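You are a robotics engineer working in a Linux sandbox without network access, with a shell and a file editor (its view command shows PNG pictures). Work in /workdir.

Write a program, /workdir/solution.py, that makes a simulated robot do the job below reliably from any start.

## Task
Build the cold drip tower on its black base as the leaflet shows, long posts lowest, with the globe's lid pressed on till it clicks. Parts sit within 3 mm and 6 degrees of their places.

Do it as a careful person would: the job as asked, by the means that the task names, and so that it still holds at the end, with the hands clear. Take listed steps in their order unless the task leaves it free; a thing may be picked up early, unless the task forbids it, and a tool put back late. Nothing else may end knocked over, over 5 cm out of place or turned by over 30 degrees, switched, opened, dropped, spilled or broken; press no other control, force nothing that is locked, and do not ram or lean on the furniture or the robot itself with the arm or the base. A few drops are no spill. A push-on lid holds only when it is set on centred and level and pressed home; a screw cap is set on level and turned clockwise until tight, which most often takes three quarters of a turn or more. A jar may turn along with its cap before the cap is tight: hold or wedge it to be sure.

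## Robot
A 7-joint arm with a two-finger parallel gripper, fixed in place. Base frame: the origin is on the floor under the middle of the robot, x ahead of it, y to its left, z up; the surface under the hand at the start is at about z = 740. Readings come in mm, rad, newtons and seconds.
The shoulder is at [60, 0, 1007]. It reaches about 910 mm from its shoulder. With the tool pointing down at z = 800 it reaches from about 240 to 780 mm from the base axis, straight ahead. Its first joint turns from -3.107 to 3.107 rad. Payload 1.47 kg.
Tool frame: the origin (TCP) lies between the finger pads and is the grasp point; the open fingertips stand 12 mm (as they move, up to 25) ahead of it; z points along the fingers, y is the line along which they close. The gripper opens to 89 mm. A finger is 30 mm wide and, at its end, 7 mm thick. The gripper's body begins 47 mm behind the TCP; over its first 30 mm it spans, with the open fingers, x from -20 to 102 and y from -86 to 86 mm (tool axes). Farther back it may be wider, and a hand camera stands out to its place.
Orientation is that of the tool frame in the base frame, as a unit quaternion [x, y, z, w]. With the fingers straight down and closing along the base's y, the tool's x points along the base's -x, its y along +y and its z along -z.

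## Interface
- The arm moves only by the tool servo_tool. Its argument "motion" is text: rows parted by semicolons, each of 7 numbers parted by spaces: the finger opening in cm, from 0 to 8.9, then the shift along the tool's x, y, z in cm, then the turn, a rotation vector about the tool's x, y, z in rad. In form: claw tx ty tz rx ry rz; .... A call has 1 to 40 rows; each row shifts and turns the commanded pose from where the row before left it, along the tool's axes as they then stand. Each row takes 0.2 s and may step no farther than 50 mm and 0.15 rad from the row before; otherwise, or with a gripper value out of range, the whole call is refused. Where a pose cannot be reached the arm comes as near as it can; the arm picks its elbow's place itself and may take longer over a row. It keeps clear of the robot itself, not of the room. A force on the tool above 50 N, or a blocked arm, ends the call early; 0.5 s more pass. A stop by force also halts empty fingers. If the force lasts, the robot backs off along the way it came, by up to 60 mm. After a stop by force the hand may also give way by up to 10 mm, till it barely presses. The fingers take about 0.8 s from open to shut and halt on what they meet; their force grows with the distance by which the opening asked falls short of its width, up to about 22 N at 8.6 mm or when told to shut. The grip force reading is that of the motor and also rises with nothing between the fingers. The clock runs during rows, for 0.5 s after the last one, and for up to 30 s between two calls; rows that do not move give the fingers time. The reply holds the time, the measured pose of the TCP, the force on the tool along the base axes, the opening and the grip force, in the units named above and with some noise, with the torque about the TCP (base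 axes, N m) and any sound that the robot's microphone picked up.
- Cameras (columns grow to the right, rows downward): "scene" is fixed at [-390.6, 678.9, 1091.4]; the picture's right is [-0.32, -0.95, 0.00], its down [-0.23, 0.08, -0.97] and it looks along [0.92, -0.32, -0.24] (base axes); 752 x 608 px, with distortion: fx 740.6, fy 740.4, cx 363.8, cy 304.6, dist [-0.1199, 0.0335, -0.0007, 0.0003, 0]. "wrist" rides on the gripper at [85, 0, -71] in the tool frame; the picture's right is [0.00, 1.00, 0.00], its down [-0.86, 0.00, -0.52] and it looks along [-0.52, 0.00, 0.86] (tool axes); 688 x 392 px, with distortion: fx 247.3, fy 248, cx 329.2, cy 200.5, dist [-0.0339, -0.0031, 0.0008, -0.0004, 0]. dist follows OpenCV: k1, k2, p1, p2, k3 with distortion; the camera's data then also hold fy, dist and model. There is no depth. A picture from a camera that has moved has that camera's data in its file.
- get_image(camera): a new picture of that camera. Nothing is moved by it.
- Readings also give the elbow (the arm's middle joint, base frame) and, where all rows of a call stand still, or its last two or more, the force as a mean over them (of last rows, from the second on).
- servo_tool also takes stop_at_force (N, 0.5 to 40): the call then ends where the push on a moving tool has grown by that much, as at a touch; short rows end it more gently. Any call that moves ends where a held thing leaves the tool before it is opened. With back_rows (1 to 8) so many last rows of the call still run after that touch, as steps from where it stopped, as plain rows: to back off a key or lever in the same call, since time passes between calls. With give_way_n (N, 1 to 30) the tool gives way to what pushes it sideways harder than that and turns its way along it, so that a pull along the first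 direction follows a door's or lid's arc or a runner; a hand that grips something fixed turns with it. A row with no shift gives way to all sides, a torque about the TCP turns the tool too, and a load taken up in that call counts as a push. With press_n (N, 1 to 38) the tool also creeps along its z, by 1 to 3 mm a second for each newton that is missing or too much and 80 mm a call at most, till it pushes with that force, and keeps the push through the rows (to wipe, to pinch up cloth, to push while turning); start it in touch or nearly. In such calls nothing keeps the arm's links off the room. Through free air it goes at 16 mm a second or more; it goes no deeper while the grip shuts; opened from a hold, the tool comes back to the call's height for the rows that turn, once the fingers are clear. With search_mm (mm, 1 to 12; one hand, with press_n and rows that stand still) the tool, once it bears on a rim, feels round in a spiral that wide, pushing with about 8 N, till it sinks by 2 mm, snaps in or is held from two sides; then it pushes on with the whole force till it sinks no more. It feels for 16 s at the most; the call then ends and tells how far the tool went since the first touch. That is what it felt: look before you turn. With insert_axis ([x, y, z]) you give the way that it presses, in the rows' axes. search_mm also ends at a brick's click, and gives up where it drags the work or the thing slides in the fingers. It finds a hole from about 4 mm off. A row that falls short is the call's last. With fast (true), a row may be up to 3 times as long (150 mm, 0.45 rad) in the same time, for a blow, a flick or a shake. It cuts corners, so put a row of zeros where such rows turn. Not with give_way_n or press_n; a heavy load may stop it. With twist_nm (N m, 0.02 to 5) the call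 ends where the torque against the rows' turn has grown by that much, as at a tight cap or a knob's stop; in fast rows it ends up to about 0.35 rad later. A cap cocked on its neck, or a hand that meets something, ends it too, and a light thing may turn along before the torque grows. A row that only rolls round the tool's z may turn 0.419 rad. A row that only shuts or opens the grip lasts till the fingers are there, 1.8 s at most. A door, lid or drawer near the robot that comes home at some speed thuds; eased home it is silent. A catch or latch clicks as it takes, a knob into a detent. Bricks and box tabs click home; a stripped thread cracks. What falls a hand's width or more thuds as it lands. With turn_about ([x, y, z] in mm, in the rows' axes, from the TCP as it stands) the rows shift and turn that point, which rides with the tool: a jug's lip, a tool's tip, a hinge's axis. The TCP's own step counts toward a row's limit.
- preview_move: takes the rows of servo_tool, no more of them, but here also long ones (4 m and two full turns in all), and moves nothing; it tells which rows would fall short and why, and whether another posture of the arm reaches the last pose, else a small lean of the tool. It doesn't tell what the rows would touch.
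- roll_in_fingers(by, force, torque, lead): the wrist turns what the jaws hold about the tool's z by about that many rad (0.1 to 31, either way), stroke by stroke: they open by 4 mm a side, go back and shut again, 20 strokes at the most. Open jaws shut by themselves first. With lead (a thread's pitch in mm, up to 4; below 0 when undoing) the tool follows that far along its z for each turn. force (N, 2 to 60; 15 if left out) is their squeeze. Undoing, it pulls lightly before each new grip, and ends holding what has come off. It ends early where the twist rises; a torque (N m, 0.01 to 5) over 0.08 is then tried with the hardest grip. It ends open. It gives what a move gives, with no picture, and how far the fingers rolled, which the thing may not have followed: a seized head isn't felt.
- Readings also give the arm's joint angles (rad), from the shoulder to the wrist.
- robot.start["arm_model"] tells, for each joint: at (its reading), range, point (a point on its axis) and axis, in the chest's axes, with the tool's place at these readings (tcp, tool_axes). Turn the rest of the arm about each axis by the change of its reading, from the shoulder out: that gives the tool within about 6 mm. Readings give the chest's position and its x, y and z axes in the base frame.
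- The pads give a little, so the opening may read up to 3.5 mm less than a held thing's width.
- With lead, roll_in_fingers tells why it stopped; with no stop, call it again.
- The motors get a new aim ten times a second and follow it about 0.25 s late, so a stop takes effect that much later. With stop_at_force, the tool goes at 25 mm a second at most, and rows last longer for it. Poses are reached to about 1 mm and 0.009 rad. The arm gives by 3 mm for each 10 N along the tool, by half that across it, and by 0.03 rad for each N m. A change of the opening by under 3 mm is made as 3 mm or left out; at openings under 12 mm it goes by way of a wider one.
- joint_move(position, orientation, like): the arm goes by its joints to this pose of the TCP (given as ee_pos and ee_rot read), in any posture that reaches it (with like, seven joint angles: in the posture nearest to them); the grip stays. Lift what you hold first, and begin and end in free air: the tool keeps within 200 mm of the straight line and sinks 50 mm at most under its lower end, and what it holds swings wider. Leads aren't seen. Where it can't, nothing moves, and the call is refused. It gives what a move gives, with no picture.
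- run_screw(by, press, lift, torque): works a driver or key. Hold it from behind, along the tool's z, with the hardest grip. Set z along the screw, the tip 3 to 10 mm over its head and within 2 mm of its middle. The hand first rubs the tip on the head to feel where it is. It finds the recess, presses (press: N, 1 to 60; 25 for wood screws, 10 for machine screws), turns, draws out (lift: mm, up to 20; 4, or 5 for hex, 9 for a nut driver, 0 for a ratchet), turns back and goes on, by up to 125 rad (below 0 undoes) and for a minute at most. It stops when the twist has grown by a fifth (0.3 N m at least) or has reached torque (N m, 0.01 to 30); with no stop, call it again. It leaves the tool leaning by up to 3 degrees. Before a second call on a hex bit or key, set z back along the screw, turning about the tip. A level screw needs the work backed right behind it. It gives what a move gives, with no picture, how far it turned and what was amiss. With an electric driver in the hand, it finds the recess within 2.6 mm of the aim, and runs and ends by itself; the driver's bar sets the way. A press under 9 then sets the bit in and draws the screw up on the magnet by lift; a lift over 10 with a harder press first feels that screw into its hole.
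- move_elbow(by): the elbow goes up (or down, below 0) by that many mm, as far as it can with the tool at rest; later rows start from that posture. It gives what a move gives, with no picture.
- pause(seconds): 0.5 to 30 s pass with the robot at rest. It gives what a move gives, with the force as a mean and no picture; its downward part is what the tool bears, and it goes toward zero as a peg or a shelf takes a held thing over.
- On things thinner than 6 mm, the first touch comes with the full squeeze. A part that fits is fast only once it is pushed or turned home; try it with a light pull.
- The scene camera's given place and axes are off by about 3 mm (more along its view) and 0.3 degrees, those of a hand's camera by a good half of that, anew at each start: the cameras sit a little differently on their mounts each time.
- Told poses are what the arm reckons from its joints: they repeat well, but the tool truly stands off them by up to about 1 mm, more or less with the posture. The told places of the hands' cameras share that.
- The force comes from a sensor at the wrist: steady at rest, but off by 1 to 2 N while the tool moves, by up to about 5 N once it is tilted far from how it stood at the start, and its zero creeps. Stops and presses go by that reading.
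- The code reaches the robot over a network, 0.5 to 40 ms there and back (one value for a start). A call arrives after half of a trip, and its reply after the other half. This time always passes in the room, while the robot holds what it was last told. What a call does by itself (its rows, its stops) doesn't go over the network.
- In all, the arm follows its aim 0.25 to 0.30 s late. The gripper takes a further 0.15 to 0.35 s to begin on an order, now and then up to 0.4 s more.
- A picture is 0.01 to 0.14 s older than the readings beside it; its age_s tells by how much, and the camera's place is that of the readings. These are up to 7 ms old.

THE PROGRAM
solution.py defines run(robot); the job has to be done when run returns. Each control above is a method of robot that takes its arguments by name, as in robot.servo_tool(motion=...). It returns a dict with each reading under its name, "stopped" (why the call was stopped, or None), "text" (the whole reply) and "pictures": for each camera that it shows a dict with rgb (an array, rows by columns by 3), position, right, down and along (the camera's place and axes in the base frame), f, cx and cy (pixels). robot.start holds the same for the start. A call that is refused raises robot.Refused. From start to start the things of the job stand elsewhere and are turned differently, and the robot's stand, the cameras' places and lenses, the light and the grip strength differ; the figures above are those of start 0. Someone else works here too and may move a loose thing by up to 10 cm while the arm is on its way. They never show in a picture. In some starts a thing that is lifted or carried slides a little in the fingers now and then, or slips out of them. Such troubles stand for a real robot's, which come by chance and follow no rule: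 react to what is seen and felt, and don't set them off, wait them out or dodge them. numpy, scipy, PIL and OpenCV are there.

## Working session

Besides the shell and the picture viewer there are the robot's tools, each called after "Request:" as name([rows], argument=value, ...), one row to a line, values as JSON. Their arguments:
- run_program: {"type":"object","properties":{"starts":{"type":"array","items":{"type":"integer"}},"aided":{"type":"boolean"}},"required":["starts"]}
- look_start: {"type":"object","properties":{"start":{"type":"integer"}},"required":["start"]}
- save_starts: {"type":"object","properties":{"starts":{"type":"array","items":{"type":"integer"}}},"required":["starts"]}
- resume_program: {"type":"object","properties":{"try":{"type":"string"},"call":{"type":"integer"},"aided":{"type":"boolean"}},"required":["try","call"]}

Start 0 reads:
clock: 0.0
ee_pos: [476.7, 93.2, 1076.5]
ee_rot: [0.001, 1.0, 0.002, -0.001]
wrist_force: [0.0, 0.0, 0.0]
ft_torque: [0.0, 0.0, 0.0]
width: 88.8
finger_force: 0.1
joint angles: [1.618, -0.52, -1.093, 1.89, -0.454, 1.515, -2.527]
elbow: [113.0, -121.8, 1272.9]
chest position: [-0.1, -0.1, 1007.1]
chest axes: [[1.0, 0.0002, 0.0], [-0.0002, 1.0, 0.0], [0.0, 0.0, 1.0]]
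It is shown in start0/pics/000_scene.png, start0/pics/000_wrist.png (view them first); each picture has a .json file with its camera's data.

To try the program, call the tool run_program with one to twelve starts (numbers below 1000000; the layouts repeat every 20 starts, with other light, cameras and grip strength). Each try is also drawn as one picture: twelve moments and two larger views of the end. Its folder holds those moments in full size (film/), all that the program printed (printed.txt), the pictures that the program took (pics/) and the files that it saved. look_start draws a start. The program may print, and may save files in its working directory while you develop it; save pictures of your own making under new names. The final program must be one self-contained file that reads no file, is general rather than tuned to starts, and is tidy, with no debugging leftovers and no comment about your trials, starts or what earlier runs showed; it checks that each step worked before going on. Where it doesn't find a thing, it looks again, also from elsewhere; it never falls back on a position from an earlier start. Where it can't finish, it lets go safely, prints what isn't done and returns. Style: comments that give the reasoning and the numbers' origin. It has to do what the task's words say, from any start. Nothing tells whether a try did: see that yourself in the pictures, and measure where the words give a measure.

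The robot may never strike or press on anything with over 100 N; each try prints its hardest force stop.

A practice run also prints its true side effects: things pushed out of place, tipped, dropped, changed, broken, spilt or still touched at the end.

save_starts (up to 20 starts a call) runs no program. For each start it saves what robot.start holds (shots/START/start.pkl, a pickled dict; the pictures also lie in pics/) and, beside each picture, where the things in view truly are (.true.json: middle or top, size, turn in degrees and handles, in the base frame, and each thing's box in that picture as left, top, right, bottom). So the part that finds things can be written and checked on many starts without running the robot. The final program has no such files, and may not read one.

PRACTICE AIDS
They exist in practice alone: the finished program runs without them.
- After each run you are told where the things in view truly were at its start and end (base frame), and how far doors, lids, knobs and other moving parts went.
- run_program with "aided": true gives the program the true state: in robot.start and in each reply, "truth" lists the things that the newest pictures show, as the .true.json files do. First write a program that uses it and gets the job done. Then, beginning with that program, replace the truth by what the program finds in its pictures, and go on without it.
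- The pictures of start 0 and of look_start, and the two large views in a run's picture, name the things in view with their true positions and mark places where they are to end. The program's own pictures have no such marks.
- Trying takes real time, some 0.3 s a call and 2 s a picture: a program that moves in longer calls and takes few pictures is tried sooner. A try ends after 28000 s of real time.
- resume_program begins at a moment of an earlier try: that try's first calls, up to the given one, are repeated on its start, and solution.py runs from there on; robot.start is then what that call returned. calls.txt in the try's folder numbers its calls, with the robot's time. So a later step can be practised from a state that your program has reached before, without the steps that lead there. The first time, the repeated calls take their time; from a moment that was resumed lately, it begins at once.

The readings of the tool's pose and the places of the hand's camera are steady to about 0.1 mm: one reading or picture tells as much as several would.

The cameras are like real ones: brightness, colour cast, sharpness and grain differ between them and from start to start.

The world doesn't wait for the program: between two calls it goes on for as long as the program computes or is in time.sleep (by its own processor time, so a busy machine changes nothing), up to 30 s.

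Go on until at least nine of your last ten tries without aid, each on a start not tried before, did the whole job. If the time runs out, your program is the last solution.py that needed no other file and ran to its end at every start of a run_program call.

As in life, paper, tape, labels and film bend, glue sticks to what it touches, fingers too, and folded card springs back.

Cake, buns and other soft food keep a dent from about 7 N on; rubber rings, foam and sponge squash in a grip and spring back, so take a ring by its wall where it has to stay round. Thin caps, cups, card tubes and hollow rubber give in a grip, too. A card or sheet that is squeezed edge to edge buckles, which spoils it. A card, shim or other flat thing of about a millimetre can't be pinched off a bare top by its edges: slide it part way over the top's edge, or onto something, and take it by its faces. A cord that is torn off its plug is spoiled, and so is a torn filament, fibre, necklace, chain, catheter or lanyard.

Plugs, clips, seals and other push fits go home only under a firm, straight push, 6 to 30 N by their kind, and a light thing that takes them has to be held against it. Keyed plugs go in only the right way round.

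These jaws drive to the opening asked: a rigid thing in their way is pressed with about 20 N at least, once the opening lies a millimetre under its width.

```bash
cd /workdir; ls -laR . | head -50; cat start0/pics/*.json; nproc; free -g; python3 -c "import cv2, scipy, numpy; print(cv2.__version__, scipy.__version__, numpy.__version__)"; pip list 2>/dev/null
```

```text
.:
total 16
drwxr-xr-x  4 agent agent 4096 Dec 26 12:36 .
drwxr-xr-x 22 root  root  4096 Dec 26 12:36 ..
drwxr-xr-x  2 agent agent 4096 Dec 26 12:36 pics
drwxr-xr-x  3 agent agent 4096 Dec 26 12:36 start0

./pics:
total 8
drwxr-xr-x 2 agent agent 4096 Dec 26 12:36 .
drwxr-xr-x 4 agent agent 4096 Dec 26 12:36 ..

./start0:
total 12
drwxr-xr-x 3 agent agent 4096 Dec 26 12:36 .
drwxr-xr-x 4 agent agent 4096 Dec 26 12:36 ..
drwxr-xr-x 2 agent agent 4096 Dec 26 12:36 pics

./start0/pics:
total 948
drwxr-xr-x 2 agent agent   4096 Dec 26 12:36 .
drwxr-xr-x 3 agent agent   4096 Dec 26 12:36 ..
-rw-r--r-- 1 agent agent    277 Jan  1  1970 000_scene.json
-rw-r--r-- 1 agent agent 540108 Jan  1  1970 000_scene.png
-rw-r--r-- 1 agent agent    272 Jan  1  1970 000_wrist.json
-rw-r--r-- 1 agent agent 412045 Jan  1  1970 000_wrist.png
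{"position": [-390.6, 678.9, 1091.4], "right": [-0.3249, -0.9457, 0.0], "down": [-0.2306, 0.0792, -0.9698], "along": [0.9172, -0.3151, -0.2439], "f": 740.6, "cx": 363.8, "cy": 304.6, "fy": 740.4, "dist": [-0.1199, 0.0335, -0.0007, 0.0003, 0], "model": "radial", "age_s": 0.114}{"position": [391.2, 93.6, 1148.0], "right": [0.0008, 1.0, 0.0042], "down": [0.8569, -0.0029, 0.5155], "along": [0.5155, 0.0032, -0.8569], "f": 247.3, "cx": 329.2, "cy": 200.5, "fy": 248.0, "dist": [-0.0339, -0.0031, 0.0008, -0.0004, 0], "model": "radial", "age_s": 0.116}2
               total        used        free      shared  buff/cache   available
Mem:               3           0           3           0           0           3
Swap:              0           0           0
4.12.0 1.16.1 2.3.5
```

View /workdir/start0/pics/000_scene.png

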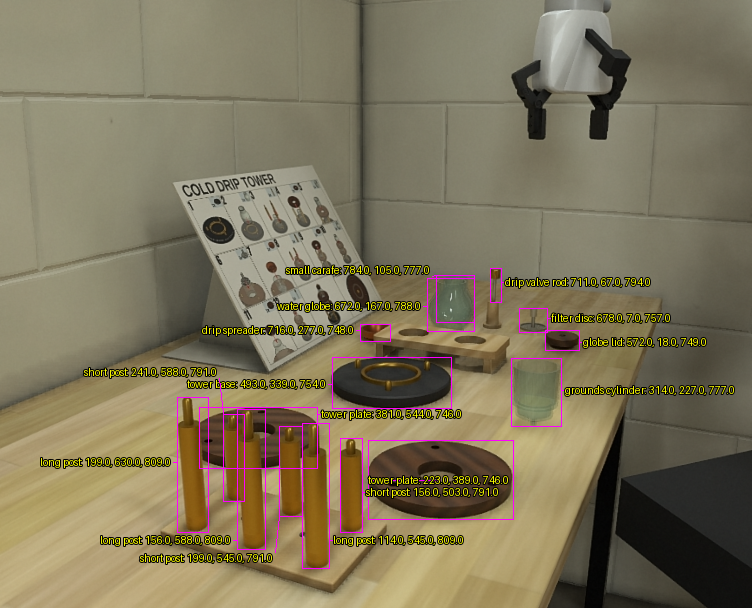

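View /workdir/start0/pics/000_wrist.png

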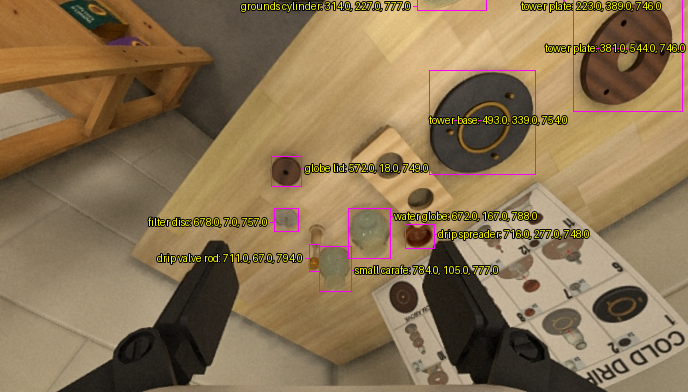

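Request:
save_starts(starts=[0,1,2,3,4,5,6,7,8,9,10,11,12,13,14,15,16,17,18,19])

```text
shots/0: start.pkl, pics/000_scene.true.json, pics/000_wrist.true.json
shots/1: start.pkl, pics/000_scene.true.json, pics/000_wrist.true.json
shots/2: start.pkl, pics/000_scene.true.json, pics/000_wrist.true.json
shots/3: start.pkl, pics/000_scene.true.json, pics/000_wrist.true.json
shots/4: start.pkl, pics/000_scene.true.json, pics/000_wrist.true.json
shots/5: start.pkl, pics/000_scene.true.json, pics/000_wrist.true.json
shots/6: start.pkl, pics/000_scene.true.json, pics/000_wrist.true.json
shots/7: start.pkl, pics/000_scene.true.json, pics/000_wrist.true.json
shots/8: start.pkl, pics/000_scene.true.json, pics/000_wrist.true.json
shots/9: start.pkl, pics/000_scene.true.json, pics/000_wrist.true.json
shots/10: start.pkl, pics/000_scene.true.json, pics/000_wrist.true.json
shots/11: start.pkl, pics/000_scene.true.json, pics/000_wrist.true.json
shots/12: start.pkl, pics/000_scene.true.json, pics/000_wrist.true.json
shots/13: start.pkl, pics/000_scene.true.json, pics/000_wrist.true.json
shots/14: start.pkl, pics/000_scene.true.json, pics/000_wrist.true.json
shots/15: start.pkl, pics/000_scene.true.json, pics/000_wrist.true.json
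shots/16: start.pkl, pics/000_scene.true.json, pics/000_wrist.true.json
shots/17: start.pkl, pics/000_scene.true.json, pics/000_wrist.true.json
shots/18: start.pkl, pics/000_scene.true.json, pics/000_wrist.true.json
shots/19: start.pkl, pics/000_scene.true.json, pics/000_wrist.true.json
```

```bash
cd /workdir; ls -la shots/0 shots/0/pics; cat shots/0/pics/000_scene.true.json; echo; python3 -c "
import pickle
d=pickle.load(open('shots/0/start.pkl','rb'))
for k,v in d.items():
    if k=='pictures':
        for c,p in v.items():
            print(c,{a:(b if a!='rgb' else b.shape) for a,b in p.items()})
    else: print(k,v)
"
```

```text
shots/0:
total 2148
drwxr-xr-x  3 agent agent    4096 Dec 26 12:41 .
drwxr-xr-x 22 agent agent    4096 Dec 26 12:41 ..
drwxr-xr-x  2 agent agent    4096 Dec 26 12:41 pics
-rw-r--r--  1 agent agent 2183649 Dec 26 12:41 start.pkl

shots/0/pics:
total 960
drwxr-xr-x 2 agent agent   4096 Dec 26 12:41 .
drwxr-xr-x 3 agent agent   4096 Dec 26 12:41 ..
-rw-r--r-- 1 agent agent    277 Jan  1  1970 000_scene.json
-rw-r--r-- 1 agent agent 538512 Jan  1  1970 000_scene.png
-rw-r--r-- 1 agent agent   2751 Jan  1  1970 000_scene.true.json
-rw-r--r-- 1 agent agent    272 Jan  1  1970 000_wrist.json
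-rw-r--r-- 1 agent agent 414386 Jan  1  1970 000_wrist.png
-rw-r--r-- 1 agent agent   2574 Jan  1  1970 000_wrist.true.json
{"time_s": 0.0, "things": [{"name": "tower base", "centre": [493.0, 339.0, 754.0], "size": [160.0, 160.0, 28.0], "yaw": 66.0, "tilt": 0, "foot_top_z": [740.0, 768.0], "box": [332, 357, 451, 408]}, {"name": "small carafe", "centre": [784.0, 105.0, 777.0], "size": [67.0, 67.0, 74.0], "yaw": -47.0, "tilt": 0, "foot_top_z": [740.0, 814.0], "box": [436, 275, 474, 322]}, {"name": "long post", "centre": [114.0, 545.0, 809.0], "size": [18.0, 18.0, 119.0], "yaw": -45.0, "tilt": 0, "foot_top_z": [750.0, 869.0], "box": [302, 423, 329, 568]}, {"name": "long post", "centre": [156.0, 588.0, 809.0], "size": [18.0, 18.0, 119.0], "yaw": -45.0, "tilt": 0, "foot_top_z": [750.0, 869.0], "box": [237, 409, 265, 549]}, {"name": "long post", "centre": [199.0, 630.0, 809.0], "size": [18.0, 18.0, 119.0], "yaw": -45.0, "tilt": 0, "foot_top_z": [750.0, 869.0], "box": [177, 397, 208, 532]}, {"name": "tower plate", "centre": [223.0, 389.0, 746.0], "size": [142.0, 142.0, 12.0], "yaw": 11.0, "tilt": 0, "foot_top_z": [740.0, 752.0], "box": [368, 440, 513, 519]}, {"name": "short post", "centre": [156.0, 503.0, 791.0], "size": [18.0, 18.0, 82.0], "yaw": -45.0, "tilt": 0, "foot_top_z": [750.0, 831.0], "box": [340, 438, 362, 532]}, {"name": "short post", "centre": [199.0, 545.0, 791.0], "size": [18.0, 18.0, 82.0], "yaw": -45.0, "tilt": 0, "foot_top_z": [750.0, 831.0], "box": [279, 426, 302, 516]}, {"name": "short post", "centre": [241.0, 588.0, 791.0], "size": [18.0, 18.0, 82.0], "yaw": -45.0, "tilt": 0, "foot_top_z": [750.0, 831.0], "box": [223, 414, 244, 501]}, {"name": "tower plate", "centre": [381.0, 544.0, 746.0], "size": [142.0, 142.0, 12.0], "yaw": -108.0, "tilt": 0, "foot_top_z":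 [740.0, 752.0], "box": [199, 407, 317, 468]}, {"name": "grounds cylinder", "centre": [314.0, 227.0, 777.0], "size": [54.0, 54.0, 74.0], "yaw": -146.0, "tilt": 0, "foot_top_z": [740.0, 814.0], "box": [511, 358, 561, 426]}, {"name": "filter disc", "centre": [678.0, 7.0, 757.0], "size": [46.0, 46.0, 35.0], "yaw": 58.0, "tilt": 0, "foot_top_z": [740.0, 775.0], "box": [519, 308, 547, 332]}, {"name": "drip spreader", "centre": [716.0, 277.0, 748.0], "size": [55.0, 55.0, 16.0], "yaw": -22.0, "tilt": 0, "foot_top_z": [740.0, 756.0], "box": [360, 324, 390, 341]}, {"name": "water globe", "centre": [672.0, 167.0, 788.0], "size": [74.0, 76.0, 96.0], "yaw": -107.0, "tilt": 0, "foot_top_z": [740.0, 836.0], "box": [427, 278, 474, 331]}, {"name": "drip valve rod", "centre": [711.0, 67.0, 794.0], "size": [18.0, 18.0, 96.0], "yaw": -45.0, "tilt": 1, "foot_top_z": [746.0, 842.0], "box": [490, 268, 501, 302]}, {"name": "globe lid", "centre": [572.0, 18.0, 749.0], "size": [51.0, 51.0, 18.0], "yaw": 157.0, "tilt": 0, "foot_top_z": [740.0, 758.0], "box": [545, 330, 579, 350]}]}
stopped None
text clock: 0.0
ee_pos: [476.7, 93.2, 1076.5]
ee_rot: [0.001, 1.0, 0.002, -0.001]
wrist_force: [0.0, 0.0, 0.0]
ft_torque: [0.0, 0.0, 0.0]
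width: 88.8
finger_force: 0.1
joint angles: [1.618, -0.52, -1.093, 1.89, -0.454, 1.515, -2.527]
elbow: [113.0, -121.8, 1272.9]
chest position: [-0.1, -0.1, 1007.1]
chest axes: [[1.0, 0.0002, 0.0], [-0.0002, 1.0, 0.0], [0.0, 0.0, 1.0]]
clock 0.0
ee_pos [476.7, 93.2, 1076.5]
ee_rot [0.001, 1.0, 0.002, -0.001]
wrist_force [0.0, 0.0, 0.0]
ft_torque [0.0, 0.0, 0.0]
width 88.8
finger_force 0.1
joint angles [1.618, -0.52, -1.093, 1.89, -0.454, 1.515, -2.527]
elbow [113.0, -121.8, 1272.9]
chest position [-0.1, -0.1, 1007.1]
chest axes [[1.0, 0.0002, 0.0], [-0.0002, 1.0, 0.0], [0.0, 0.0, 1.0]]
scene {'position': array([-390.6,  678.9, 1091.4]), 'right': array([-0.3249, -0.9457,  0.    ]), 'down': array([-0.2306,  0.0792, -0.9698]), 'along': array([ 0.9172, -0.3151, -0.2439]), 'f': 740.6, 'cx': 363.8, 'cy': 304.6, 'fy': 740.4, 'dist': array([-0.1199,  0.0335, -0.0007,  0.0003,  0.    ]), 'model': 'radial', 'age_s': 0.114, 'rgb': (608, 752, 3)}
wrist {'position': array([ 391.2,   93.6, 1148. ]), 'right': array([8.0e-04, 1.0e+00, 4.2e-03]), 'down': array([ 0.8569, -0.0029,  0.5155]), 'along': array([ 0.5155,  0.0032, -0.8569]), 'f': 247.3, 'cx': 329.2, 'cy': 200.5, 'fy': 248.0, 'dist': array([-0.0339, -0.0031,  0.0008, -0.0004,  0.    ]), 'model': 'radial', 'age_s': 0.116, 'rgb': (392, 688, 3)}
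arm_model {'at': [1.61844, -0.52028, -1.09327, 1.89072, -0.45431, 1.51529, -2.52671], 'range': [[-3.05433, 3.05433], [-2.02458, 2.05949], [-3.05433, 3.05433], [-0.05236, 3.15905], [-3.05433, 3.05433], [-1.65806, 3.10669], [-3.05433, 3.05433]], 'point': [[60.0, 0.0, 0.0], [60.0, 0.0, 0.0], [66.9, -145.5, 254.2], [112.5, -122.4, 266.2], [415.1, 48.6, 316.4], [415.1, 48.6, 316.4], [477.0, 92.6, 219.4]], 'axis': [[0.0, 0.0, 1.0], [-0.9989, -0.0477, 0.0], [0.0237, -0.4966, 0.8676], [-0.4958, 0.7478, 0.4416], [0.8166, 0.5745, -0.056], [-0.5752, 0.818, 0.0038], [-0.0026, 0.0028, -1.0]], 'slides': [False, False, False, False, False, False, False], 'tcp': [476.6, 93.0, 69.6], 'tool_axes': [[-1.0, 0.0021, 0.0026], [0.0021, 1.0, 0.0028], [-0.0026, 0.0028, -1.0]]}
```

```bash
cd /workdir; python3 -c "
import cv2, numpy as np
for g in range(5):
    ims=[]
    for s in range(g*4,g*4+4):
        a=cv2.imread(f'shots/{s}/pics/000_scene.png'); b=cv2.imread(f'shots/{s}/pics/000_wrist.png')
        print(s,a.shape,b.shape)
        c=np.zeros((1000,752,3),np.uint8)
        a=a[:608,:752]; b=b[:392,:752]
        c[:a.shape[0],:a.shape[1]]=a; c[608:608+b.shape[0],:b.shape[1]]=b
        cv2.putText(c,str(s),(10,30),0,1,(0,0,255),2)
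        ims.append(c)
    m=np.vstack([np.hstack(ims[:2]),np.hstack(ims[2:])])
    cv2.imwrite(f'pics/m{g}.png',m)
"
python3 - <<'E'
import json,pickle
for s in range(20):
    d=pickle.load(open(f'/workdir/shots/{s}/start.pkl','rb'))
    T={}
    for c in ('scene','wrist'):
        for t in json.load(open(f'/workdir/shots/{s}/pics/000_{c}.true.json'))['things']:
            T[(t['name'],tuple(t['centre']))]=t
    print(s,d['ee_pos'],d['chest position'],d['pictures']['scene']['position'],len(T))
    print('   ', '; '.join(f"{k[0].split()[-1] if 'post' not in k[0] else k[0][0].upper()} {int(k[1][0])},{int(k[1][1])}" for k in T))
    print('   ', {k[0]:tuple(int(x) for x in T[k]['size']) for k in T}.values(), [T[k]['foot_top_z'] for k in T if k[0]=='tower base'])
E
```

```text
0 (608, 752, 3) (392, 688, 3)
1 (608, 752, 3) (392, 688, 3)
2 (608, 752, 3) (392, 688, 3)
3 (608, 752, 3) (392, 688, 3)
4 (608, 752, 3) (392, 688, 3)
5 (608, 752, 3) (392, 688, 3)
6 (608, 752, 3) (392, 688, 3)
7 (608, 752, 3) (392, 688, 3)
8 (608, 752, 3) (392, 688, 3)
9 (608, 752, 3) (392, 688, 3)
10 (608, 752, 3) (392, 688, 3)
11 (608, 752, 3) (392, 688, 3)
12 (608, 752, 3) (392, 688, 3)
13 (608, 752, 3) (392, 688, 3)
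14 (608, 752, 3) (392, 688, 3)
15 (608, 752, 3) (392, 688, 3)
16 (608, 752, 3) (392, 688, 3)
17 (608, 752, 3) (392, 688, 3)
18 (608, 752, 3) (392, 688, 3)
19 (608, 752, 3) (392, 688, 3)
0 [476.7, 93.2, 1076.5] [-0.1, -0.1, 1007.1] [-390.6  678.9 1091.4] 16
    base 493,339; carafe 784,105; L 114,545; L 156,588; L 199,630; plate 223,389; S 156,503; S 199,545; S 241,588; plate 381,544; cylinder 314,227; disc 678,7; spreader 716,277; globe 672,167; rod 711,67; lid 572,18
    dict_values([(160, 160, 28), (67, 67, 74), (18, 18, 119), (142, 142, 12), (18, 18, 82), (54, 54, 74), (46, 46, 35), (55, 55, 16), (74, 76, 96), (18, 18, 96), (51, 51, 18)]) [[740.0, 768.0]]
1 [390.2, 141.7, 1089.6] [0.1, -0.1, 1007.1] [-788.7  743.2 1222.4] 16
    base 381,323; carafe 645,200; L 78,581; L 121,623; L 163,665; plate 168,421; S 121,538; S 163,581; S 206,623; plate 383,657; cylinder 555,411; disc 539,55; spreader 732,128; globe 580,291; rod 675,103; lid 478,116
    dict_values([(160, 160, 28), (67, 67, 74), (18, 18, 119), (142, 142, 12), (18, 18, 82), (54, 54, 74), (46, 46, 35), (55, 55, 16), (74, 76, 96), (18, 18, 96), (51, 51, 18)]) [[740.0, 768.0]]
2 [159.0, 458.8, 1065.0] [0.0, 0.0, 1007.1] [-382.4  697.6 1069. ] 16
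    base 492,409; carafe 805,229; L 149,581; L 192,623; L 234,665; plate 268,332; S 192,538; S 234,581; S 276,623; plate 420,625; cylinder 572,23; disc 395,234; spreader 710,37; globe 658,160; rod 746,103; lid 496,110
    dict_values([(160, 160, 28), (67, 67, 74), (18, 18, 119), (142, 142, 12), (18, 18, 82), (54, 54, 74), (46, 46, 35), (55, 55, 16), (74, 76, 96), (18, 18, 96), (51, 51, 18)]) [[740.0, 768.0]]
3 [463.6, -18.9, 999.2] [0.1, 0.2, 1006.9] [-491.8  325.5 1157.5] 16
    base 408,207; carafe 792,85; L 149,510; L 192,552; L 234,595; plate 291,398; S 192,467; S 234,510; S 276,552; plate 482,471; cylinder 557,295; disc 500,74; spreader 588,-53; globe 655,54; rod 746,32; lid 768,-24
    dict_values([(160, 160, 28), (67, 67, 74), (18, 18, 119), (142, 142, 12), (18, 18, 82), (54, 54, 74), (46, 46, 35), (55, 55, 16), (74, 76, 96), (18, 18, 96), (51, 51, 18)]) [[740.0, 768.0]]
4 [309.9, 390.3, 1009.6] [0.0, 0.0, 1006.9] [-425.6  341.6 1172.5] 16
    base 534,232; carafe 823,-110; L 184,475; L 227,517; L 269,559; plate 362,338; S 227,432; S 269,475; S 312,517; plate 511,553; cylinder 623,121; disc 864,5; spreader 457,107; globe 607,405; rod 782,-3; lid 530,19
    dict_values([(160, 160, 28), (67, 67, 74), (18, 18, 119), (142, 142, 12), (18, 18, 82), (54, 54, 74), (46, 46, 35), (55, 55, 16), (74, 76, 96), (18, 18, 96), (51, 51, 18)]) [[740.0, 768.0]]
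5 [462.0, -268.2, 1015.1] [-0.1, -0.1, 1007.0] [ 164.   894.1 1188.6] 16
    base 565,12; carafe 425,-195; L 416,455; L 476,455; L 536,455; plate 433,224; S 416,395; S 476,395; S 536,395; plate 667,252; cylinder 387,-297; disc 415,-44; spreader 605,-395; globe 550,209; rod 500,-305; lid 367,40
    dict_values([(160, 160, 28), (67, 67, 74), (18, 18, 119), (142, 142, 12), (18, 18, 82), (54, 54, 74), (46, 46, 35), (55, 55, 16), (74, 76, 96), (18, 18, 96), (51, 51, 18)]) [[740.0, 768.0]]
6 [265.0, 275.5, 1052.9] [0.2, -0.0, 1007.1] [-341.5  930.2 1126.6] 16
    base 526,-2; carafe 589,-257; L 466,405; L 526,405; L 586,405; plate 456,218; S 466,345; S 526,345; S 586,345; plate 725,179; cylinder 665,-49; disc 481,-336; spreader 650,-434; globe 349,-165; rod 550,-355; lid 376,-16
    dict_values([(160, 160, 28), (67, 67, 74), (18, 18, 119), (142, 142, 12), (18, 18, 82), (54, 54, 74), (46, 46, 35), (55, 55, 16), (74, 76, 96), (18, 18, 96), (51, 51, 18)]) [[740.0, 768.0]]
7 [456.5, 76.7, 1063.3] [-0.0, 0.2, 1006.9] [-401.6  561.3 1273.3] 16
    base 553,434; carafe 665,192; L 184,616; L 227,658; L 269,701; plate 260,451; S 227,574; S 269,616; S 312,658; plate 401,601; cylinder 372,370; disc 824,180; spreader 510,186; globe 687,326; rod 781,138; lid 581,107
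    dict_values([(160, 160, 28), (67, 67, 74), (18, 18, 119), (142, 142, 12), (18, 18, 82), (54, 54, 74), (46, 46, 35), (55, 55, 16), (74, 76, 96), (18, 18, 96), (51, 51, 18)]) [[740.0, 768.0]]
8 [307.4, 420.3, 1074.5] [0.0, -0.1, 1007.0] [-553.6  586.2 1126.6] 16
    base 358,355; carafe 479,55; L 43,616; L 85,658; L 128,701; plate 140,422; S 85,573; S 128,616; S 170,658; plate 297,583; cylinder 555,154; disc 419,223; spreader 589,1; globe 658,265; rod 640,138; lid 503,516
    dict_values([(160, 160, 28), (67, 67, 74), (18, 18, 119), (142, 142, 12), (18, 18, 82), (54, 54, 74), (46, 46, 35), (55, 55, 16), (74, 76, 96), (18, 18, 96), (51, 51, 18)]) [[740.0, 768.0]]
9 [118.0, 501.8, 1016.2] [-0.3, 0.1, 1006.9] [-446.9  662.1 1206. ] 16
    base 489,403; carafe 490,131; L 78,581; L 121,623; L 163,665; plate 305,284; S 121,538; S 163,581; S 206,623; plate 356,552; cylinder 669,178; disc 759,121; spreader 358,137; globe 581,291; rod 675,103; lid 516,9
    dict_values([(160, 160, 28), (67, 67, 74), (18, 18, 119), (142, 142, 12), (18, 18, 82), (54, 54, 74), (46, 46, 35), (55, 55, 16), (74, 76, 96), (18, 18, 96), (51, 51, 18)]) [[740.0, 768.0]]
10 [471.5, 250.4, 1021.3] [0.0, -0.0, 1006.9] [-424.3  745.6 1064.6] 16
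    base 453,398; carafe 683,212; L 78,581; L 121,623; L 163,665; plate 151,417; S 121,538; S 163,581; S 206,623; plate 287,548; cylinder 330,271; disc 478,52; spreader 535,123; globe 580,291; rod 675,103; lid 276,338
    dict_values([(160, 160, 28), (67, 67, 74), (18, 18, 119), (142, 142, 12), (18, 18, 82), (54, 54, 74), (46, 46, 35), (55, 55, 16), (74, 76, 96), (18, 18, 96), (51, 51, 18)]) [[740.0, 768.0]]
11 [421.2, 219.2, 1052.5] [-0.1, -0.1, 1007.0] [-436.3  620.3 1208.7] 16
    base 376,337; carafe 585,159; L 114,616; L 156,658; L 199,701; plate 215,475; S 156,573; S 199,616; S 241,658; plate 494,570; cylinder 715,261; disc 590,388; spreader 715,14; globe 484,505; rod 711,138; lid 413,150
    dict_values([(160, 160, 28), (67, 67, 74), (18, 18, 119), (142, 142, 12), (18, 18, 82), (54, 54, 74), (46, 46, 35), (55, 55, 16), (74, 76, 96), (18, 18, 96), (51, 51, 18)]) [[740.0, 768.0]]
12 [419.1, 330.7, 1046.2] [-0.2, 0.0, 1007.1] [-580.7 1086.6 1287. ] 16
    base 421,305; carafe 535,162; L 149,581; L 192,623; L 234,665; plate 300,479; S 192,538; S 234,581; S 276,623; plate 511,580; cylinder 806,19; disc 652,-10; spreader 625,87; globe 629,82; rod 746,103; lid 562,19
    dict_values([(160, 160, 28), (67, 67, 74), (18, 18, 119), (142, 142, 12), (18, 18, 82), (54, 54, 74), (46, 46, 35), (55, 55, 16), (74, 76, 96), (18, 18, 96), (51, 51, 18)]) [[740.0, 768.0]]
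13 [460.0, 43.0, 999.3] [0.1, -0.0, 1007.0] [-287.7  578.7 1294.8] 16
    base 490,271; carafe 569,51; L 184,475; L 227,517; L 269,559; plate 279,209; S 227,432; S 269,475; S 312,517; plate 511,605; cylinder 796,144; disc 612,-40; spreader 700,16; globe 353,119; rod 782,-3; lid 655,255
    dict_values([(160, 160, 28), (67, 67, 74), (18, 18, 119), (142, 142, 12), (18, 18, 82), (54, 54, 74), (46, 46, 35), (55, 55, 16), (74, 76, 96), (18, 18, 96), (51, 51, 18)]) [[740.0, 768.0]]
14 [397.3, 356.5, 1075.4] [-0.0, -0.1, 1007.1] [-815.4  724.8 1183.2] 16
    base 433,285; carafe 668,174; L 114,545; L 156,588; L 199,630; plate 221,389; S 156,503; S 199,545; S 241,588; plate 460,514; cylinder 812,181; disc 393,72; spreader 593,-8; globe 616,255; rod 711,67; lid 510,96
    dict_values([(160, 160, 28), (67, 67, 74), (18, 18, 119), (142, 142, 12), (18, 18, 82), (54, 54, 74), (46, 46, 35), (55, 55, 16), (74, 76, 96), (18, 18, 96), (51, 51, 18)]) [[740.0, 768.0]]
15 [441.3, 40.6, 998.4] [0.1, 0.1, 1007.0] [  16.1  796.1 1298.8] 16
    base 469,47; carafe 511,-223; L 416,455; L 476,455; L 536,455; plate 435,265; S 416,395; S 476,395; S 536,395; plate 641,254; cylinder 311,51; disc 352,-101; spreader 624,-319; globe 633,-19; rod 500,-305; lid 659,-188
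    dict_values([(160, 160, 28), (67, 67, 74), (18, 18, 119), (142, 142, 12), (18, 18, 82), (54, 54, 74), (46, 46, 35), (55, 55, 16), (74, 76, 96), (18, 18, 96), (51, 51, 18)]) [[740.0, 768.0]]
16 [389.0, 98.3, 1086.9] [-0.0, -0.0, 1007.0] [-1075.7   763.8  1266.9] 16
    base 480,209; carafe 718,139; L 184,545; L 227,588; L 269,630; plate 269,328; S 227,503; S 269,545; S 312,588; plate 458,564; cylinder 667,74; disc 721,-57; spreader 574,40; globe 852,4; rod 782,67; lid 796,203
    dict_values([(160, 160, 28), (67, 67, 74), (18, 18, 119), (142, 142, 12), (18, 18, 82), (54, 54, 74), (46, 46, 35), (55, 55, 16), (74, 76, 96), (18, 18, 96), (51, 51, 18)]) [[740.0, 768.0]]
17 [422.8, 109.4, 1056.2] [0.0, -0.0, 1006.9] [-349.   576.7 1150.9] 16
    base 538,377; carafe 833,30; L 184,545; L 227,588; L 269,630; plate 310,326; S 227,503; S 269,545; S 312,588; plate 453,576; cylinder 424,219; disc 634,-41; spreader 719,180; globe 771,327; rod 782,67; lid 542,124
    dict_values([(160, 160, 28), (67, 67, 74), (18, 18, 119), (142, 142, 12), (18, 18, 82), (54, 54, 74), (46, 46, 35), (55, 55, 16), (74, 76, 96), (18, 18, 96), (51, 51, 18)]) [[740.0, 768.0]]
18 [446.0, -125.1, 999.8] [0.1, 0.1, 1007.0] [-246.6  678.4 1084.5] 16
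    base 608,215; carafe 760,-18; L 255,404; L 298,446; L 340,489; plate 423,321; S 298,361; S 340,404; S 382,446; plate 565,503; cylinder 907,-163; disc 703,-136; spreader 651,-206; globe 757,114; rod 852,-74; lid 481,112
    dict_values([(160, 160, 28), (67, 67, 74), (18, 18, 119), (142, 142, 12), (18, 18, 82), (54, 54, 74), (46, 46, 35), (55, 55, 16), (74, 76, 96), (18, 18, 96), (51, 51, 18)]) [[740.0, 768.0]]
19 [440.0, 194.9, 1035.3] [-0.2, 0.1, 1007.0] [-332.   471.1 1283.3] 16
    base 440,119; carafe 612,-33; L 184,475; L 227,517; L 269,559; plate 302,282; S 227,432; S 269,475; S 312,517; plate 498,483; cylinder 666,61; disc 564,43; spreader 506,269; globe 840,-44; rod 782,-3; lid 608,317
    dict_values([(160, 160, 28), (67, 67, 74), (18, 18, 119), (142, 142, 12), (18, 18, 82), (54, 54, 74), (46, 46, 35), (55, 55, 16), (74, 76, 96), (18, 18, 96), (51, 51, 18)]) [[740.0, 768.0]]
```

View /workdir/pics/m0.png

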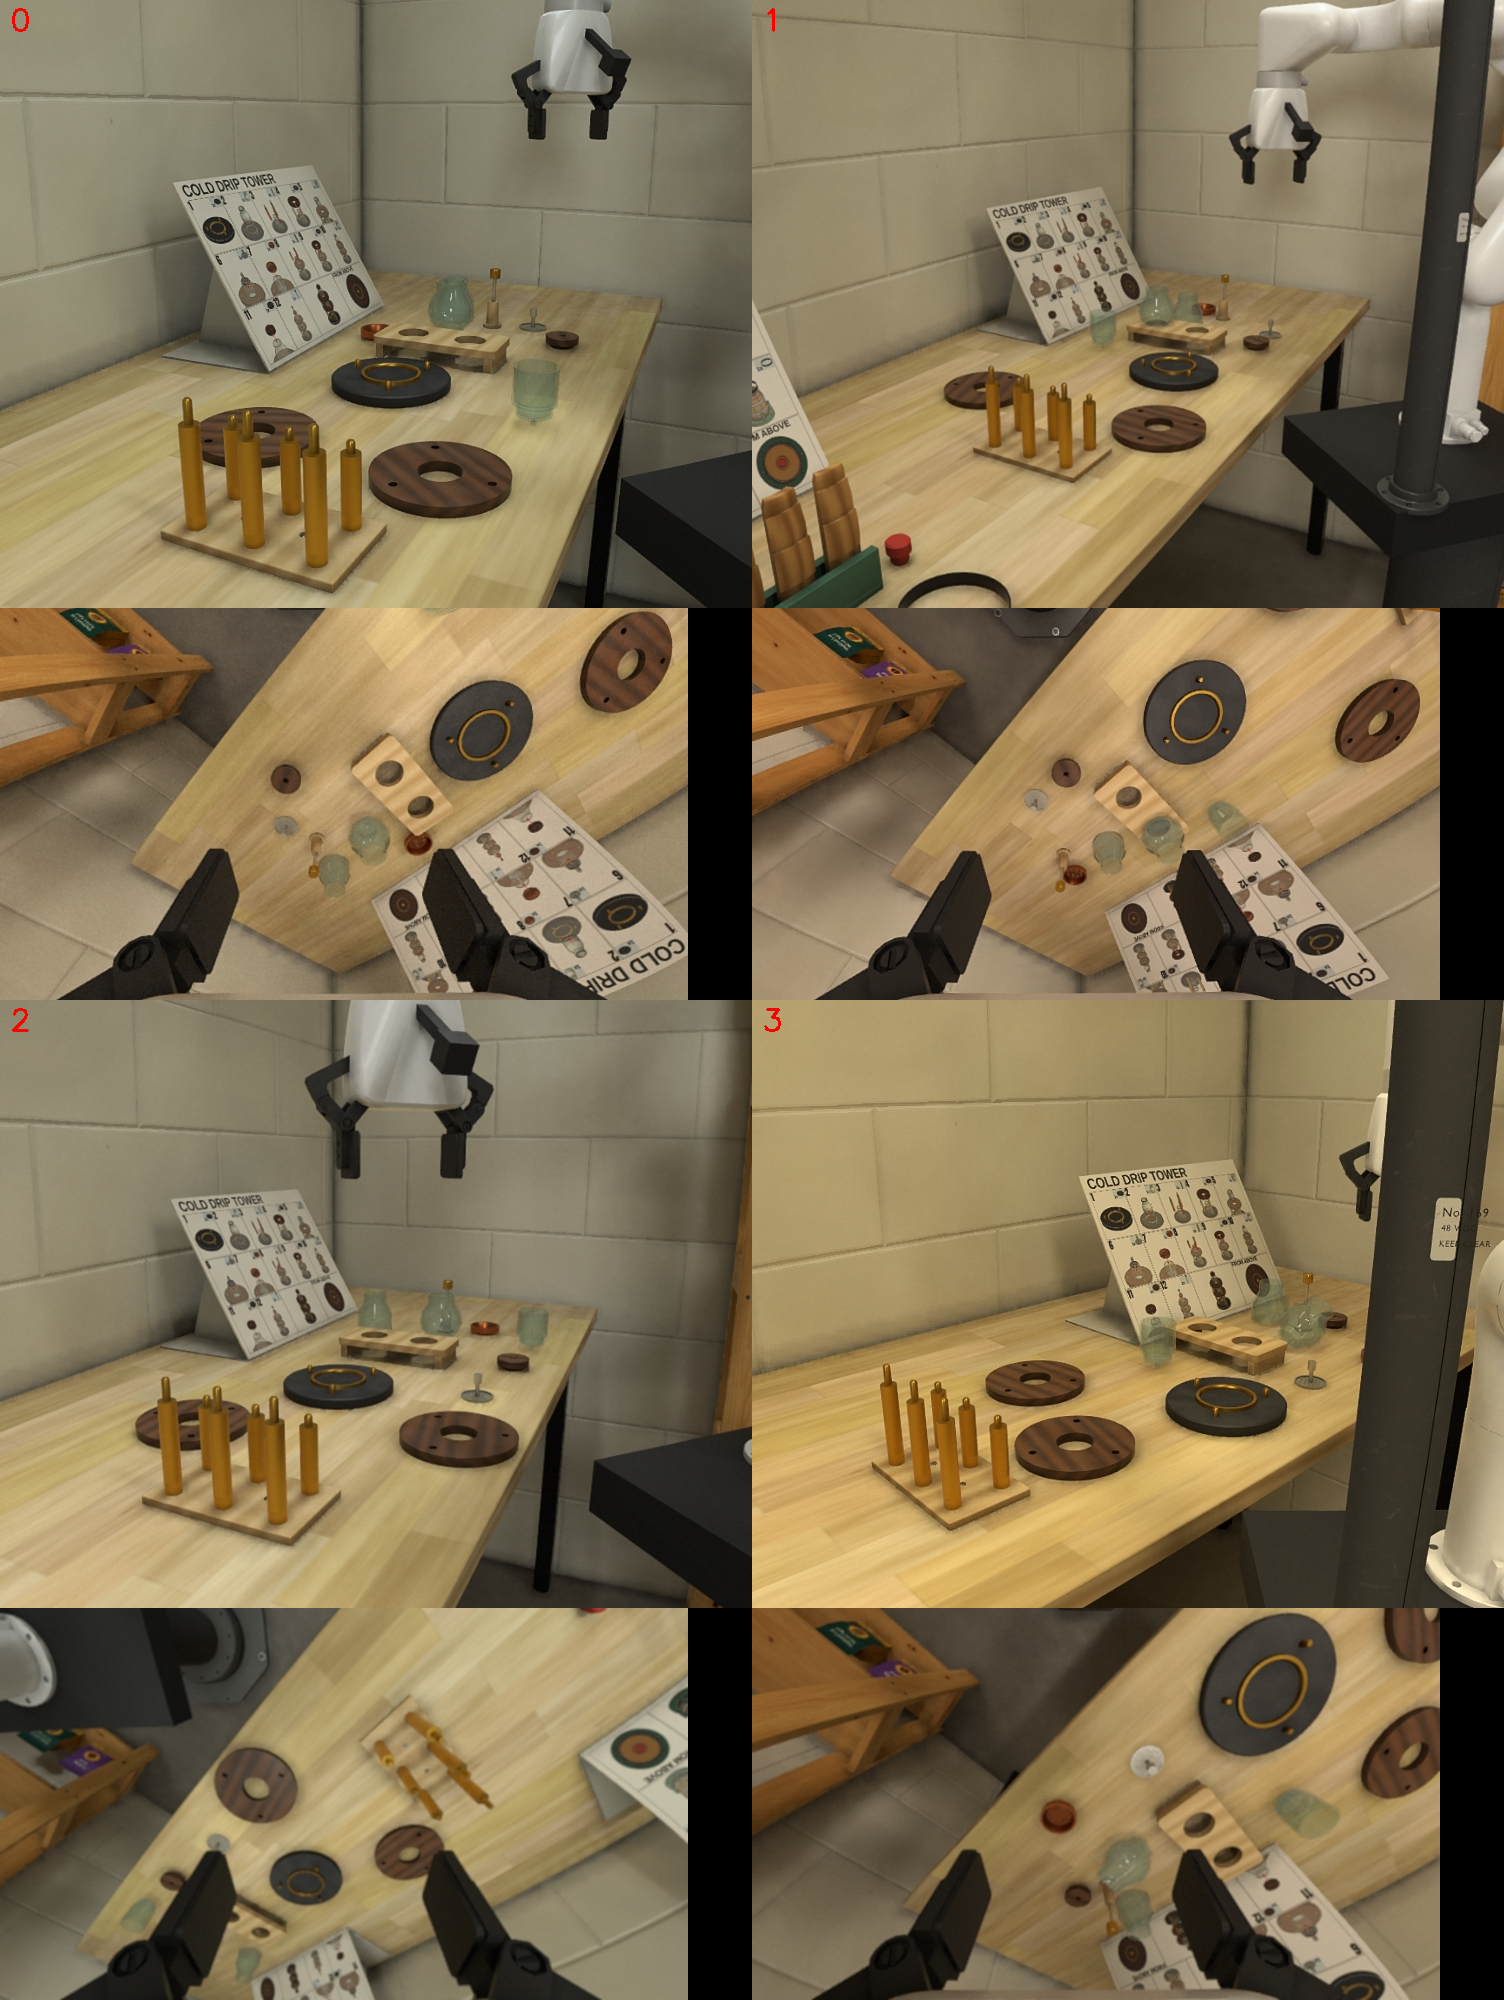

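View /workdir/pics/m1.png

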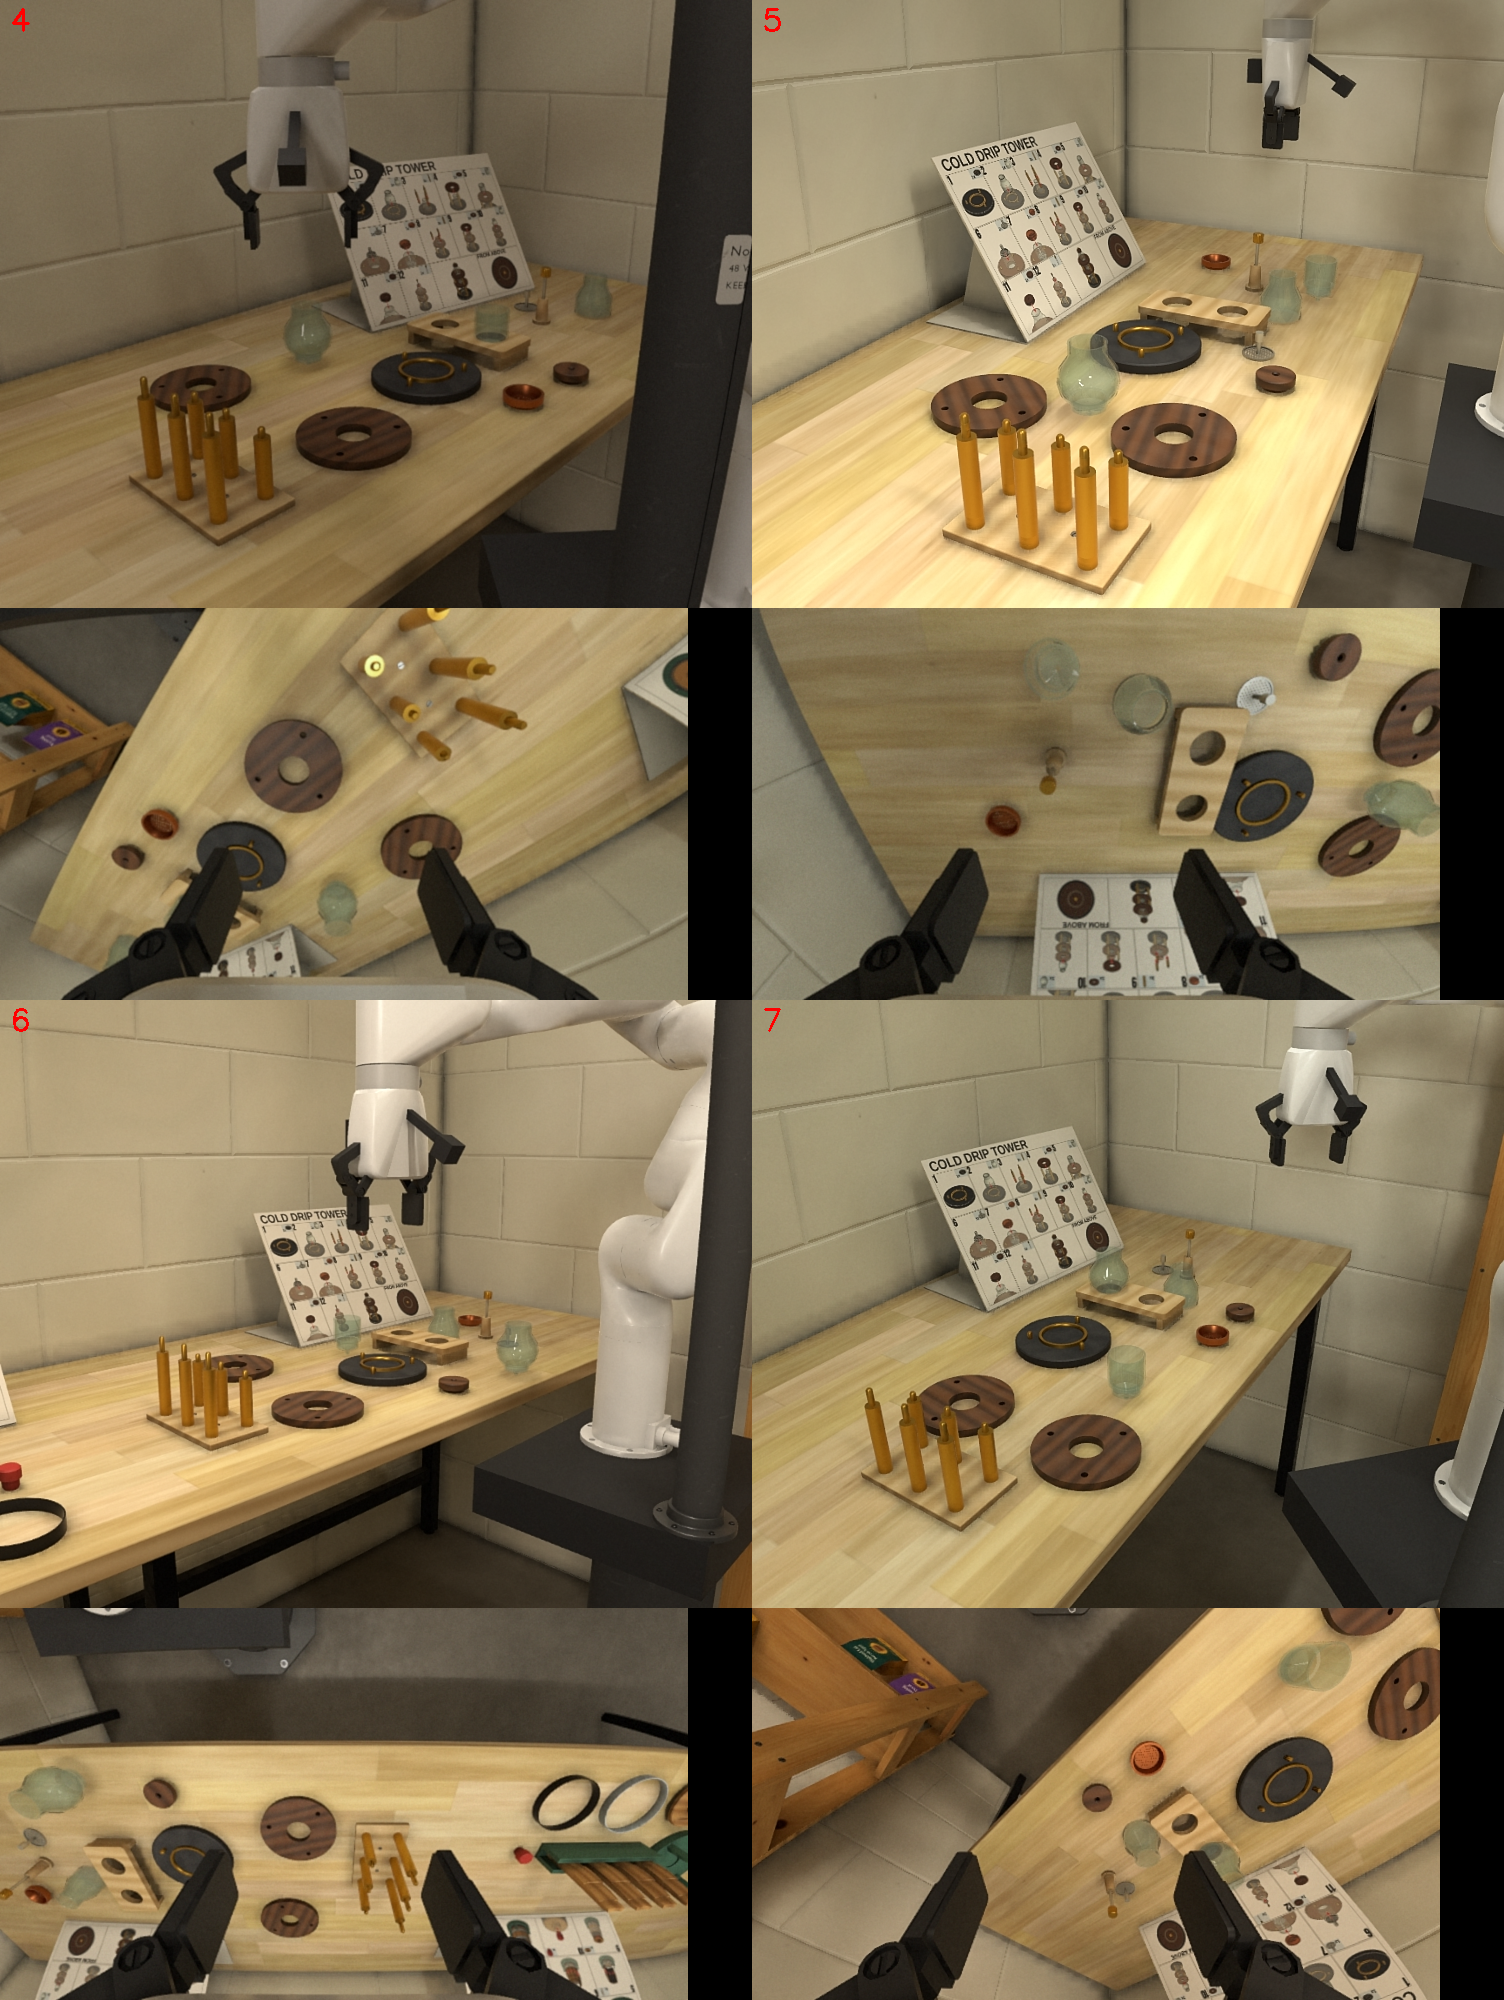

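Request:
look_start(start=5)

```text
clock: 0.0
ee_pos: [462.0, -268.2, 1015.1]
ee_rot: [0.001, 1.0, 0.0, 0.0]
wrist_force: [0.0, 0.0, 0.0]
ft_torque: [0.0, 0.0, 0.0]
width: 88.9
finger_force: 0.1
joint angles: [-0.572, 0.017, -0.016, 1.881, 0.0, 1.241, 2.553]
elbow: [108.0, -32.1, 1298.9]
chest position: [-0.1, -0.1, 1007.0]
chest axes: [[1.0, 0.0, 0.0], [0.0, 1.0, 0.0], [0.0, 0.0, 1.0]]
pictures: runs/002_start5/pics/000_scene.png, runs/002_start5/pics/000_wrist.png
```

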